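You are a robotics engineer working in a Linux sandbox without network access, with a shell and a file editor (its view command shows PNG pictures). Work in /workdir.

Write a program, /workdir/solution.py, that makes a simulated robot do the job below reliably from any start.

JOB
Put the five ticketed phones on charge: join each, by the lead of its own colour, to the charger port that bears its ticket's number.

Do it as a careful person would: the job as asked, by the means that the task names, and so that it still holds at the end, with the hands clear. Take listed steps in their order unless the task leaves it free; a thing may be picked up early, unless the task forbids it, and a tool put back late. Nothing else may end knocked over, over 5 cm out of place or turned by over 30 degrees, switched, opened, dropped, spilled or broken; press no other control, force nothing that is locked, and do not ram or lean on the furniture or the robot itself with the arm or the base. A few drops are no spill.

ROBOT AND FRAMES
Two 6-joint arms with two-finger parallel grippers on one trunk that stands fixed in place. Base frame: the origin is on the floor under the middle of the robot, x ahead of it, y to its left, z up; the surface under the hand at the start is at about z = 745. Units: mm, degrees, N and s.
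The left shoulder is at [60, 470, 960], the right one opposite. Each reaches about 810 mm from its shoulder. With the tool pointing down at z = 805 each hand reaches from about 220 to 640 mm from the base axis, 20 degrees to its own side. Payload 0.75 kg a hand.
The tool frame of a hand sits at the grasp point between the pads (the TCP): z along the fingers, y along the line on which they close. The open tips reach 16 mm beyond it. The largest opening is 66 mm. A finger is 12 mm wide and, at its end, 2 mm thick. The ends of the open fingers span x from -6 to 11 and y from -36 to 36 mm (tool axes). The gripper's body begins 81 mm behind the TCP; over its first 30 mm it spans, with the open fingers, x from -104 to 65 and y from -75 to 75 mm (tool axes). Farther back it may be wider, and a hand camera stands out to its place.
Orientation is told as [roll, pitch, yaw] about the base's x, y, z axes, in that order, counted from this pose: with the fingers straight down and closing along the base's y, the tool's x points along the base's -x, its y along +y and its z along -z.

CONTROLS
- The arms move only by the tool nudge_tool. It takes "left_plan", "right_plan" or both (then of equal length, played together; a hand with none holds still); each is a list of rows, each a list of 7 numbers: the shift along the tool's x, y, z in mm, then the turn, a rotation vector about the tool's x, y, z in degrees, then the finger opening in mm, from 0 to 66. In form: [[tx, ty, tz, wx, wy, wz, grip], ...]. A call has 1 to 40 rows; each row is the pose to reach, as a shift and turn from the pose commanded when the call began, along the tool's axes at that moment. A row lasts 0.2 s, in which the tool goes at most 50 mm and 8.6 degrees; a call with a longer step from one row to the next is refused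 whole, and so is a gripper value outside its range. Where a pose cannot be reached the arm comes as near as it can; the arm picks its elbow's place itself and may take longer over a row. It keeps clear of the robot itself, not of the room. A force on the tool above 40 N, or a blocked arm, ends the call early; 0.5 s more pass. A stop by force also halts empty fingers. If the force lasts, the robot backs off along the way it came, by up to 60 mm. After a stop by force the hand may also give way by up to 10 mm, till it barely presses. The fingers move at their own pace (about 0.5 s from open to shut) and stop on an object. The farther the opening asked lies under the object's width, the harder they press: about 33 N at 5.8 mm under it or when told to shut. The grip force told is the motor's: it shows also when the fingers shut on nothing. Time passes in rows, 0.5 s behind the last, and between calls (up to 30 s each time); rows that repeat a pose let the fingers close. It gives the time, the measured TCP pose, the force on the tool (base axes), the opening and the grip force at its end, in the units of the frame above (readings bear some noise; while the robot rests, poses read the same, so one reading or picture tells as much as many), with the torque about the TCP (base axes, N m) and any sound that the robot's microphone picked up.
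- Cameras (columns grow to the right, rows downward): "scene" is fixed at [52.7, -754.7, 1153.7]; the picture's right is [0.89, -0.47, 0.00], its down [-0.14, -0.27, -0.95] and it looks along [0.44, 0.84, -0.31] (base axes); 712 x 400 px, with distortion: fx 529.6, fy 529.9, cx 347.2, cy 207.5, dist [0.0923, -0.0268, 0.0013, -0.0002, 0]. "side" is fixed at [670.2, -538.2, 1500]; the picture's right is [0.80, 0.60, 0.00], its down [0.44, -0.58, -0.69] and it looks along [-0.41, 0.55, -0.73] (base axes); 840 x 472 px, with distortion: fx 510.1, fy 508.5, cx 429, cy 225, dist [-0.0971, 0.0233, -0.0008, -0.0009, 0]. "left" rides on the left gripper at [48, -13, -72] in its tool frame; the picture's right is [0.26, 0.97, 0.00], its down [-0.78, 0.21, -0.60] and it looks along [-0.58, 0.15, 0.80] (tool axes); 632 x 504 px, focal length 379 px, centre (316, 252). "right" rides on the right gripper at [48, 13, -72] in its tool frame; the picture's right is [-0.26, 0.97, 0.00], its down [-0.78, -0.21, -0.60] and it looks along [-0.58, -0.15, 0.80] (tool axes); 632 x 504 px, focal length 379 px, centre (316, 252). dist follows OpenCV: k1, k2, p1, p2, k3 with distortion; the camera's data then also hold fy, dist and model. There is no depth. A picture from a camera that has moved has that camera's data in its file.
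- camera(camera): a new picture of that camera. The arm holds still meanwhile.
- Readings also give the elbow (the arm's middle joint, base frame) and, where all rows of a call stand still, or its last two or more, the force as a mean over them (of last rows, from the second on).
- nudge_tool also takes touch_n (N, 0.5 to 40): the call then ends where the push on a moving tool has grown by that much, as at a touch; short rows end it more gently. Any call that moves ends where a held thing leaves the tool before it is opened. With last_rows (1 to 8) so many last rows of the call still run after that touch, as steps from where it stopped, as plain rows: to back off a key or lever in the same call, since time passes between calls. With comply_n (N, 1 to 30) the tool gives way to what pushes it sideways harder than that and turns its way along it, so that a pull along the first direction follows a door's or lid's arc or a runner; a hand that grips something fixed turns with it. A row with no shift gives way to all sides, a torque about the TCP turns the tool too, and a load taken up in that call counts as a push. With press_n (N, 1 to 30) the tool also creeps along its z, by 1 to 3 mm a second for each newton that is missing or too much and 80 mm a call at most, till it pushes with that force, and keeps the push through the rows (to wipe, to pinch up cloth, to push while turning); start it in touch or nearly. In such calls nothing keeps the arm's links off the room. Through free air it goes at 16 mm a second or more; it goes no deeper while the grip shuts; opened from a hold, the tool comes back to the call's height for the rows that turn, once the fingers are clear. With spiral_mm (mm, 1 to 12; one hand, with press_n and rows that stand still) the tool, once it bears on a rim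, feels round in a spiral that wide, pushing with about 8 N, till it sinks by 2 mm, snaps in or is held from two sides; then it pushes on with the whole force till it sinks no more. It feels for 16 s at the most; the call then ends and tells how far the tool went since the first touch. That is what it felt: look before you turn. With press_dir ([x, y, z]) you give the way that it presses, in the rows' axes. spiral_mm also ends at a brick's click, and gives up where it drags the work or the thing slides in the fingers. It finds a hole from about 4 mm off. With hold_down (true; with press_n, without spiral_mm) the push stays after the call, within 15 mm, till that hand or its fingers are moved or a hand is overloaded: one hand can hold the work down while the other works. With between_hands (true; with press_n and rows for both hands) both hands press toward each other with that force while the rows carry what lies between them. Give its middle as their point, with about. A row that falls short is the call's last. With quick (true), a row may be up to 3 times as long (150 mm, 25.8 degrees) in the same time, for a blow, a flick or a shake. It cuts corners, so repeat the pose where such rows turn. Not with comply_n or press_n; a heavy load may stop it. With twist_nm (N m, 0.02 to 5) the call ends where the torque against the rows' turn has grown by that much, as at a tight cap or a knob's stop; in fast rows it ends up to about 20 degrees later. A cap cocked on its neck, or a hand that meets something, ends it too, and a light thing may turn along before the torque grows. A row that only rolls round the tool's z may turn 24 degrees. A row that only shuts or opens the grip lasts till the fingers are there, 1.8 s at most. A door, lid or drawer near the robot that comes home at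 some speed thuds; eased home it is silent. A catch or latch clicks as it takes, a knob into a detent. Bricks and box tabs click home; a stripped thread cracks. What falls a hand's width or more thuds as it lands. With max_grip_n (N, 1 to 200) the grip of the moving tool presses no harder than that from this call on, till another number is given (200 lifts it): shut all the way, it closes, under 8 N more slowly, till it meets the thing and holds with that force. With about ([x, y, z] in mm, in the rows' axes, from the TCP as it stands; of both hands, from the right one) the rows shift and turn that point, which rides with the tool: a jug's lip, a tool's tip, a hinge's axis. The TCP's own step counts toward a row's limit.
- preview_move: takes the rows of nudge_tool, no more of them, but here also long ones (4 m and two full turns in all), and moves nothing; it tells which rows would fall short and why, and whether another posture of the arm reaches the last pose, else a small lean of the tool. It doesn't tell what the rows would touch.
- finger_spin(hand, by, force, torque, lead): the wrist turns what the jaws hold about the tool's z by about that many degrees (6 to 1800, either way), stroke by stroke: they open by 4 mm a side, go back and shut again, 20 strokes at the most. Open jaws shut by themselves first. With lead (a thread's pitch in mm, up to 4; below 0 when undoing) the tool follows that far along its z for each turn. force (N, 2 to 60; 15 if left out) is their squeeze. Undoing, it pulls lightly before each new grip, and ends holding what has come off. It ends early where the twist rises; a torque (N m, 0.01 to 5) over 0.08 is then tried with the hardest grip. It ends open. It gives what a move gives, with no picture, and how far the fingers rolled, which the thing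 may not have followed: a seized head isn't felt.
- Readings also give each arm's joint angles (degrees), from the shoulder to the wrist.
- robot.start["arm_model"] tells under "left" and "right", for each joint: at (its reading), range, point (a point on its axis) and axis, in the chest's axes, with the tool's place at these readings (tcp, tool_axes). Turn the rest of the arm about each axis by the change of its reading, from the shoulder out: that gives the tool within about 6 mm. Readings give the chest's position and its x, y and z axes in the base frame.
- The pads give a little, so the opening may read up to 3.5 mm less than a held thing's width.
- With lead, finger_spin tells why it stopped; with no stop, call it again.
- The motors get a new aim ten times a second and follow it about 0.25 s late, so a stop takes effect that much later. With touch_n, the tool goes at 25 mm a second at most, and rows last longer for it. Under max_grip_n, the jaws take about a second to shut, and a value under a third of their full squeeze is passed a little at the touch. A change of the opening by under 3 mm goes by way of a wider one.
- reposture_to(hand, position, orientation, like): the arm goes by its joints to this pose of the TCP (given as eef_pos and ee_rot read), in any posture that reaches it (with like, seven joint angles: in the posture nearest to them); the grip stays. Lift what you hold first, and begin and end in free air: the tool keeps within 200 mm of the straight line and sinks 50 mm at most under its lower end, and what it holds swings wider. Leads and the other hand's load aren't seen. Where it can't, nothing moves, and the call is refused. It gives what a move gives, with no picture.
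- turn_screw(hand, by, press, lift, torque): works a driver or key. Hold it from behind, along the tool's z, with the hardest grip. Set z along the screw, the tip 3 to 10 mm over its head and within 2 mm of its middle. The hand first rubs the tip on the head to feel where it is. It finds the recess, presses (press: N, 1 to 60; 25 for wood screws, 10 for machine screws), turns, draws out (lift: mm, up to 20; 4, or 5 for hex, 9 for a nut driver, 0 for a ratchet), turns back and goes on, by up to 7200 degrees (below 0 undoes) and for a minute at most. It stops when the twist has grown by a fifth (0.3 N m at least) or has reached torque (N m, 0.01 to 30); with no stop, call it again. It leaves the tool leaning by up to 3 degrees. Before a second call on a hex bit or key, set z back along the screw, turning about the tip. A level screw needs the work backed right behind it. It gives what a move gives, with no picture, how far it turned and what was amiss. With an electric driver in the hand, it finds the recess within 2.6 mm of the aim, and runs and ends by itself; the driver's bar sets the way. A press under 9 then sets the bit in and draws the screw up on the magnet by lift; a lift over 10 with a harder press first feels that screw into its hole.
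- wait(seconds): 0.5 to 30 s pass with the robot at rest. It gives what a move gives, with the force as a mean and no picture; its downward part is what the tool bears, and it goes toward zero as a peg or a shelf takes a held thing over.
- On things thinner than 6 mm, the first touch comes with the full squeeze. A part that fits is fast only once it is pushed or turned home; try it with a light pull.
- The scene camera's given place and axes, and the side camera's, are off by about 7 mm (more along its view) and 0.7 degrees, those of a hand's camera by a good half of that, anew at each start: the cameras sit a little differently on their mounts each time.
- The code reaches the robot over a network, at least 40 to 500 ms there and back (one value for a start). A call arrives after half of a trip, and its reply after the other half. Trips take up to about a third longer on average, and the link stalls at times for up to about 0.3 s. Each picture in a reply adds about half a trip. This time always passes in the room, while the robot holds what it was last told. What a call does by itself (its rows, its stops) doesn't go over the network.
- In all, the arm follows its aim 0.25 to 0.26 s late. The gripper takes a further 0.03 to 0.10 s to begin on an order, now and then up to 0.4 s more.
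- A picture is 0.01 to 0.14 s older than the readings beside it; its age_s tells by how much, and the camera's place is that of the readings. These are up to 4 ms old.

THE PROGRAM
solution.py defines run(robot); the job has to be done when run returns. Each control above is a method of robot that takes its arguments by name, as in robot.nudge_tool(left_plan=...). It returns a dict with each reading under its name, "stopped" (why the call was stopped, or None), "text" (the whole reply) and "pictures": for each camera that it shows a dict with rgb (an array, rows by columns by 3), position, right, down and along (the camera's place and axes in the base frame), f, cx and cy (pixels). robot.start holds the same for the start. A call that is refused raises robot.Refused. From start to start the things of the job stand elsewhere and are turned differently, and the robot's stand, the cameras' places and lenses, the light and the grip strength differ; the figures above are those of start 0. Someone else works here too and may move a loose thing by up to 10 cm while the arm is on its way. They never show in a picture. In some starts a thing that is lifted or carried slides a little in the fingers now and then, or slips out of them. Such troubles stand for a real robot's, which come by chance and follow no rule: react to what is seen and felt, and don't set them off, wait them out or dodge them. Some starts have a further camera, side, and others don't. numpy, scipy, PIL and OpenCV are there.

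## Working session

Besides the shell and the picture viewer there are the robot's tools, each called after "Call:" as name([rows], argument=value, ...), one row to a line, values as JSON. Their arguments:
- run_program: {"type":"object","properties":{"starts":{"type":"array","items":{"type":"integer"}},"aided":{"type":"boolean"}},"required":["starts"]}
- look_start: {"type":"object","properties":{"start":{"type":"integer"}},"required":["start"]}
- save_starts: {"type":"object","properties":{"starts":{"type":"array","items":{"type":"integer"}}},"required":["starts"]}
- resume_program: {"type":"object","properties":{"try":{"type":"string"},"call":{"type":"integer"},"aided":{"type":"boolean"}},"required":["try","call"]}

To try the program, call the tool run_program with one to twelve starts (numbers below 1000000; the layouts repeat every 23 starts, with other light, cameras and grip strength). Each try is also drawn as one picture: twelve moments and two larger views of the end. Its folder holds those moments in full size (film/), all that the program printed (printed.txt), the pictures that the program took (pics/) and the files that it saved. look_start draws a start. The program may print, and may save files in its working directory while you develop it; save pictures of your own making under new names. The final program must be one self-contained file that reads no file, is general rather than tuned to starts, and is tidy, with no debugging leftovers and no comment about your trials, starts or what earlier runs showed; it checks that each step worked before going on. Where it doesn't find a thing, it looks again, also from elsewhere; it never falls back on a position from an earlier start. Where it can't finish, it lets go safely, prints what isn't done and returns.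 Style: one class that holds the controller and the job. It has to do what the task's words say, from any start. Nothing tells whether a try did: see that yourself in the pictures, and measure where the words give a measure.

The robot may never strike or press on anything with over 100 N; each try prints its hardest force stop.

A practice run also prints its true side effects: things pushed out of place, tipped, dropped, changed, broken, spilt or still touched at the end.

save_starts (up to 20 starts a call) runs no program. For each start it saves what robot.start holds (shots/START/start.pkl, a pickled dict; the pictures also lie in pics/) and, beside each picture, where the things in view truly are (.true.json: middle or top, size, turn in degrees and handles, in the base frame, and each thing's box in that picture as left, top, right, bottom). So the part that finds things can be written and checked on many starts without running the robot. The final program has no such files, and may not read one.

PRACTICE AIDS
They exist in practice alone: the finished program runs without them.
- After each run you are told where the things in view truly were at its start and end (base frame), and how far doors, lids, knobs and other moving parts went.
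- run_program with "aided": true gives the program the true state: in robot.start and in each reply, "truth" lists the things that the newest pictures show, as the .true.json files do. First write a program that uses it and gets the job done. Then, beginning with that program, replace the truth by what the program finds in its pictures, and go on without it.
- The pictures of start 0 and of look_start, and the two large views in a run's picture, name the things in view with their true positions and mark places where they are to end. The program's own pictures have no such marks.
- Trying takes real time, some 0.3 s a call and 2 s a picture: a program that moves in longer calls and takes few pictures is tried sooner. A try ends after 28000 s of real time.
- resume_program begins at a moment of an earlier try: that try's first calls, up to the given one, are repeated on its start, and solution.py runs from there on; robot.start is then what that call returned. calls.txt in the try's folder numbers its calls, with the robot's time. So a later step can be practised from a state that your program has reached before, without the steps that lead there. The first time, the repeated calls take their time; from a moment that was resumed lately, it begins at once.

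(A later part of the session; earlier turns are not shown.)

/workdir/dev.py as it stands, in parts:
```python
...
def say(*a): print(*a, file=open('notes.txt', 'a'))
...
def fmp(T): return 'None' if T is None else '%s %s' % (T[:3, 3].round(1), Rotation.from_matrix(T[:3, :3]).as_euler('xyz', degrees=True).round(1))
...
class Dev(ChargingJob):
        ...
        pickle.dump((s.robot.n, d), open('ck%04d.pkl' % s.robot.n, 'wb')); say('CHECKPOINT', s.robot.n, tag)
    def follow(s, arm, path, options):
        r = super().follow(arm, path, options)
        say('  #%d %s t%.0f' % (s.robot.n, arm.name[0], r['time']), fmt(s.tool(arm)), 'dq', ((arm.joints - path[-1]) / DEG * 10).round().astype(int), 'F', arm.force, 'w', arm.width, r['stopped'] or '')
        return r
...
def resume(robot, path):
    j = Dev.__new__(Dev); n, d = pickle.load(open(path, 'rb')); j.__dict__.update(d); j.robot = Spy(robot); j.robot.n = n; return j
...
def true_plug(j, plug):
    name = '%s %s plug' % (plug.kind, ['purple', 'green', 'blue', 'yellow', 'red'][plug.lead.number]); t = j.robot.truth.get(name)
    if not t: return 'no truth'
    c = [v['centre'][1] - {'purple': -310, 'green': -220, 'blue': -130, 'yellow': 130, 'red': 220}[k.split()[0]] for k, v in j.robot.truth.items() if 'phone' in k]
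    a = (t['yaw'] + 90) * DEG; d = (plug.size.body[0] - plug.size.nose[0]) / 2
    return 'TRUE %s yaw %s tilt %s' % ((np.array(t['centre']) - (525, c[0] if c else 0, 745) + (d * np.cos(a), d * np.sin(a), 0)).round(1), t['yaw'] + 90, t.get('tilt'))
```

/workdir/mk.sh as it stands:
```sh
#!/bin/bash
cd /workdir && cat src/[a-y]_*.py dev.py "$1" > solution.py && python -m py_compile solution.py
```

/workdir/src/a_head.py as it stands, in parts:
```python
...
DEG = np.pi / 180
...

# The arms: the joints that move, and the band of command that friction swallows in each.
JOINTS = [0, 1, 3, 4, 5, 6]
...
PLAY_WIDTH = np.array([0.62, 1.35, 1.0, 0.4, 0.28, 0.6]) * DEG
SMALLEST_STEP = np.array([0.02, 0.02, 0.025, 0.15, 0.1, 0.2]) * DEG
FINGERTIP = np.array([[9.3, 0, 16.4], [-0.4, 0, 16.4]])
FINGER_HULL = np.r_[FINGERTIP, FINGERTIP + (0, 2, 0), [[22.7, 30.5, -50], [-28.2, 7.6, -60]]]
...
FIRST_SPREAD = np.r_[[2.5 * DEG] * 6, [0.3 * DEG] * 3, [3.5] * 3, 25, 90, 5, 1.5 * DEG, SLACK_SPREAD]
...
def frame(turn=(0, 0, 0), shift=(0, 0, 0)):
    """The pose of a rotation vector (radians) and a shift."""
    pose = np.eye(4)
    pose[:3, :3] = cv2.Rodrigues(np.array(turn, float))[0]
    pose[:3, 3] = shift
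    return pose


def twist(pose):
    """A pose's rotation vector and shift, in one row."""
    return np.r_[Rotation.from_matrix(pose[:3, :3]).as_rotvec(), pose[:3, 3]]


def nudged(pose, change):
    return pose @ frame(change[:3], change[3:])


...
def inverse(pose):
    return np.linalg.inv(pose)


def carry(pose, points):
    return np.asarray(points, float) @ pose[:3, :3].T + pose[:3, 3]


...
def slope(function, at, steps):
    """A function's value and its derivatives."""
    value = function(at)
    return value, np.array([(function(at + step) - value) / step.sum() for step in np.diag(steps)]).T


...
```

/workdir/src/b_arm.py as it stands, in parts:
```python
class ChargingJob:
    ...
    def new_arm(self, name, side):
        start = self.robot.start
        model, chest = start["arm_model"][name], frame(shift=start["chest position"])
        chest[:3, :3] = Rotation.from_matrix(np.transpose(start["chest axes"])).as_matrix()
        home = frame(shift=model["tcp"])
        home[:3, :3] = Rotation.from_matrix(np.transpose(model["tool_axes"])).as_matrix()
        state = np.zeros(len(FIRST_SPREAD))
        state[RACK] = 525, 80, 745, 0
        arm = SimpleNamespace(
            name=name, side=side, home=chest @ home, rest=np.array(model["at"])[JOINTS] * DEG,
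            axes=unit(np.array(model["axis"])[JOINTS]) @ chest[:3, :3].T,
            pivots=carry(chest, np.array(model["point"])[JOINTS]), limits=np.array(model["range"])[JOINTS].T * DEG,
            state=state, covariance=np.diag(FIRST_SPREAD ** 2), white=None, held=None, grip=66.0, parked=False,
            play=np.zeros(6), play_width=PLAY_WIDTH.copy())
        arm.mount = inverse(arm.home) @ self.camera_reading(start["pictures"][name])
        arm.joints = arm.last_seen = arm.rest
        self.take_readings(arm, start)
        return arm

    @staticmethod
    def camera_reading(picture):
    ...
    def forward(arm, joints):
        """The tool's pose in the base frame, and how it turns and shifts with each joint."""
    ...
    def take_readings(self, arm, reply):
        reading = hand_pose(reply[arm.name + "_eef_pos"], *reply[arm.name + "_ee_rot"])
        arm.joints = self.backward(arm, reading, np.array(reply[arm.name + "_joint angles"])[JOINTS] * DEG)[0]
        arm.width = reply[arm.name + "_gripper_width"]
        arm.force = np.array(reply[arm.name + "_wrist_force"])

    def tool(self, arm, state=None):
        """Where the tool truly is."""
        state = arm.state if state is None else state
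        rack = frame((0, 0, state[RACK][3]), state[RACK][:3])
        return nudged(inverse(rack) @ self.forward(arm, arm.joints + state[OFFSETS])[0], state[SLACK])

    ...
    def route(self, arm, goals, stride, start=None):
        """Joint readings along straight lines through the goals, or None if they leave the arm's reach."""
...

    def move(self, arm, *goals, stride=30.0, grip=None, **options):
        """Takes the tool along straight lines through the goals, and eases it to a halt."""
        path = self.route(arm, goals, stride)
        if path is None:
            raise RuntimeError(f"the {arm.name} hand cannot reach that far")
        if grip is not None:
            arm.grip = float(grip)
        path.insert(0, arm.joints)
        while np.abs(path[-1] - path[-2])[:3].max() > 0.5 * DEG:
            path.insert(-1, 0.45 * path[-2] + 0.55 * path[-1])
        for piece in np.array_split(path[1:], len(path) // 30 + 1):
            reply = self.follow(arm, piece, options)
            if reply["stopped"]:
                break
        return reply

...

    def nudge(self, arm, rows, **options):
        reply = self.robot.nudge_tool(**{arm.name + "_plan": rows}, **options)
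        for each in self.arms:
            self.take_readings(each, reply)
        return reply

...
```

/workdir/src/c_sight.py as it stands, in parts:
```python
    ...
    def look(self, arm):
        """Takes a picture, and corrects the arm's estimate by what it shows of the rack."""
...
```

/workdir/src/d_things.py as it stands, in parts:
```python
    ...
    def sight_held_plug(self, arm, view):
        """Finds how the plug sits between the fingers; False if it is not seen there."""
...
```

```bash
cd /workdir && python - <<'E'
import re
s=open('src/a_head.py').read()
a=s.index('# The arms: the joints'); b=s.index('FINGERTIP =')
s=s[:a]+'''# The arms: the joints that move, how far each hangs off its command, and how much of it friction swallows.
JOINTS = [0, 1, 3, 4, 5, 6]
SAG = np.array([0.0, -1.35, -0.45, -0.2, 0.0, 0.1]) * DEG
FRICTION = np.array([0.32, 0.83, 0.5, 0, 0, 0]) * DEG
SMALLEST_STEP = 0.02 * DEG
'''+s[b:]
open('src/a_head.py','w').write(s)
s=open('src/b_arm.py').read()
s=s.replace('''white=None, held=None, grip=66.0, parked=False,
            play=np.zeros(6), play_width=PLAY_WIDTH.copy())''','''white=None, held=None, grip=66.0, parked=False)''')
s=s.replace('''        self.take_readings(arm, start)
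        return arm
''','''        self.take_readings(arm, start)
        arm.command = arm.joints + self.softness(arm, arm.joints)[0]
        return arm
''')
a=s.index('    def move(self'); b=s.index('    def nudge(self')
s=s[:a]+'''    def softness(self, arm, joints):
        """The sag and the friction of each joint; the shoulder's grow with the arm's reach."""
        wrist, load = carry(self.forward(arm, joints)[0], (0, 0, -200)), np.ones(6)
        load[1] = np.hypot(*(wrist - arm.pivots[1])[:2]) / 500
        return SAG * load, FRICTION * load

    def move(self, arm, *goals, stride=30.0, grip=None, **options):
        """Takes the tool along straight lines through the goals, and eases it to a halt."""
        path = self.route(arm, goals, stride)
        if path is None:
            raise RuntimeError(f"the {arm.name} hand cannot reach that far")
        if grip is not None:
            arm.grip = float(grip)
        path.insert(0, arm.joints)
        while np.abs(path[-1] - path[-2])[:3].max() > 0.5 * DEG:
            path.insert(-1, 0.45 * path[-2] + 0.55 * path[-1])
        for piece in np.array_split(path[1:], len(path) // 30 + 1):
            reply = self.follow(arm, piece, **options)
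            if reply["stopped"]:
                break
        return reply

    def follow(self, arm, path, **options):
        """Runs through joint readings; each joint is sent beyond its aim by what its friction swallows."""
        before = reached = arm.joints
        play = arm.command - before - self.softness(arm, before)[0]
        commands, way, run = [arm.command], np.zeros(6), np.zeros(6)
        for aim in path:
            step = np.where(np.abs(aim - reached) > SMALLEST_STEP, aim - reached, 0)
            run = np.where(step * way < 0, 0, run) + np.abs(step)
            reached, way = reached + step, np.where(step != 0, np.sign(step), way)
            sag, friction = self.softness(arm, aim)
            beyond = np.maximum(friction - 0.1 * DEG, way * play) * (FRICTION > 0)
            commands.append(np.where(way != 0, reached + sag + way * beyond, arm.command))
        poses = [self.forward(arm, command)[0] for command in commands]
        rows = []
        for last, pose in zip(poses, poses[1:]):
            change = twist(inverse(last) @ pose)
            count = int(max(np.linalg.norm(change[3:]) / 49, np.linalg.norm(change[:3]) / (8.4 * DEG))) + 1
            for part in np.arange(1, count + 1) / count:
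                row = twist(inverse(poses[0]) @ nudged(last, change * part))
                rows.append([*row[3:].tolist(), *(row[:3] / DEG).tolist(), arm.grip])
        reply = self.nudge(arm, (rows + rows[-1:])[-40:], **options)
        sag, friction = self.softness(arm, arm.joints)
        play = np.clip(commands[-1] - arm.joints - sag, -friction - 0.5 * DEG, friction + 0.5 * DEG)
        play = np.where((run > 0.6 * DEG) & (FRICTION > 0), way * friction, play)
        arm.command = arm.joints + sag + (0 if reply["stopped"] else play)
        return reply

    def trim(self, arm, point, place):
        """A small step of the three large joints that takes a point, which rides with the tool, to a place."""
        at, shift = slope(lambda state: carry(self.tool(arm, state), point), arm.state, FIRST_SPREAD * 1e-3)
        step = np.r_[np.linalg.solve(shift[:, :3], place - at), 0, 0, 0]
        sag, friction = self.softness(arm, arm.joints)
        stuck = np.sign(step) * (arm.command - arm.joints - sag) > friction - 0.15 * DEG
        return self.follow(arm, [arm.joints + step])

'''+s[b:]
open('src/b_arm.py','w').write(s)
s=open('dev.py').read()
s=s.replace("def follow(s, arm, path, options):\n        r = super().follow(arm, path, options)","def follow(s, arm, path, **options):\n        q0 = arm.joints; r = super().follow(arm, path, **options)")
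s=s.replace("'dq', ((arm.joints - path[-1]) / DEG * 10).round().astype(int),","'want', ((path[-1] - q0)[:3] / DEG * 100).round().astype(int), 'miss', ((arm.joints - path[-1]) / DEG * 100).round().astype(int),")
open('dev.py','w').write(s)
E
cat > x3.py <<'E'
def run(robot):
    j = resume(robot, '/workdir/runs/011_start2/ck0089.pkl'); arm = j.arms[1]; plug = arm.held; n = plug.size.nose[0]
    arm.command = arm.joints + j.softness(arm, arm.joints)[0]
    def held():
        v = j.look(arm); ok = j.sight_held_plug(arm, v); say('held', ok, fmp(inverse(plug.in_hand)), round(plug.fit.share, 2), fmp(j.tool(arm) @ plug.in_hand), true_plug(j, plug))
    def tip(): return carry(j.tool(arm) @ plug.in_hand, (n, 0, 0)) - (0, plug.hole, 40)
    for off, spiral in (((0, 0), 0), ((1.2, 0), 0), ((0, 1.2), 0), ((0, -1.2), 0), ((2, 0), 4), ((0, 2), 4), ((0, -2), 4), ((-2.5, 2), 4)):
        say('=====', off, spiral)
        j.move(arm, frame(shift=(-n - 20, plug.hole, 40)) @ inverse(plug.in_hand), stride=4)
        j.move(arm, frame(shift=(-n - 10, plug.hole + off[0], 40 + off[1])) @ inverse(plug.in_hand), stride=4); held()
        P = carry(plug.in_hand, (n, 0, 0))
        for k in range(12):
            at = tip(); say('     tip', at)
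            if at[0] > -2.5 and np.abs(at[1:] - off).max() < 0.4: break
            j.trim(arm, P, np.array([min(at[0] * 0.55 + 0.3, -1.3), plug.hole + off[0], 40 + off[1]]))
        j.trim(arm, P, np.array([1, plug.hole + off[0], 40 + off[1]])); say('     tip', tip())
        held()
        r = j.nudge(arm, [[0, 0, 0, 0, 0, 0, 0]] * 15, press_n=12, press_dir=j.tool(arm)[0, :3].tolist(), **({'spiral_mm': spiral} if spiral else {}))
        say('PRESSED', r['time'], tip(), arm.force, r['stopped'], r['text'].split('chest axes')[1].split('\n')[1:]); held()
        for k in range(4):
            r = j.nudge(arm, [[*(-j.tool(arm)[0, :3] * d).tolist(), 0, 0, 0, 0] for d in (2, 4, 6, 6)]); say('pull', tip(), arm.force, r['text'].split('chest axes')[1].split('\n')[1:])
        arm.command = arm.joints + j.softness(arm, arm.joints)[0]
        held()
E
./mk.sh x3.py
```

```text
(no output)
```

Call:
resume_program(try="011_start2", call=89, aided=true)

```text
start 2: the program ran to its end; ended at 480 s after 187 calls; force stops 1, the hardest at 45 N; side effects: ch purple lead b is still touched; picture: runs/012_start2/film.png
truly, at the start (base frame, mm): red lead middle [301.0, -35.0, 749.0]; large red plug middle [400.0, 25.0, 749.0], turned -77.0 degrees; small red plug middle [440.0, -19.0, 749.0], turned -80.0 degrees; yellow lead middle [359.0, -283.0, 747.0]; large yellow plug middle [483.0, -245.0, 749.0], turned -85.0 degrees; small yellow plug middle [488.0, -297.0, 749.0], turned -85.0 degrees; blue lead middle [299.0, 313.0, 747.0]; large blue plug middle [427.0, 292.0, 749.0], turned -111.0 degrees; small blue plug middle [408.0, 243.0, 749.0], turned -111.0 degrees; green lead middle [302.0, 144.0, 747.0]; large green plug middle [419.0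, 198.0, 749.0], turned -77.0 degrees; small green plug middle [430.0, 148.0, 749.0], turned -77.0 degrees; purple lead middle [314.0, -67.0, 747.0]; large purple plug middle [443.0, -75.0, 749.0], turned -101.0 degrees; small purple plug middle [429.0, -125.0, 749.0], turned -107.0 degrees; blue phone middle [600.0, -75.0, 785.0], turned -90.0 degrees
truly, at the end (base frame, mm): red lead middle [301.0, -41.0, 747.0]; large red plug middle [400.0, 25.0, 749.0], turned -77.0 degrees; small red plug middle [439.0, -20.0, 749.0], turned -73.0 degrees; yellow lead middle [359.0, -283.0, 747.0]; large yellow plug middle [483.0, -245.0, 749.0], turned -85.0 degrees; small yellow plug middle [488.0, -297.0, 749.0], turned -85.0 degrees; blue lead middle [299.0, 313.0, 747.0]; large blue plug middle [427.0, 292.0, 749.0], turned -111.0 degrees; small blue plug middle [408.0, 243.0, 749.0], turned -111.0 degrees; green lead middle [358.0, 89.0, 748.0]; large green plug middle [500.0, 81.0, 749.0], turned -94.0 degrees; small green plug middle [434.0, 147.0, 749.0], turned -44.0 degrees; purple lead middle [360.0, -205.0, 754.0]; large purple plug middle [447.0, -75.0, 749.0], turned -57.0 degrees; small purple plug middle [502.0, -271.0, 784.0], turned -92.0 degrees; purple phone middle [594.0, -249.0, 798.0], turned -78.0 degrees
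```

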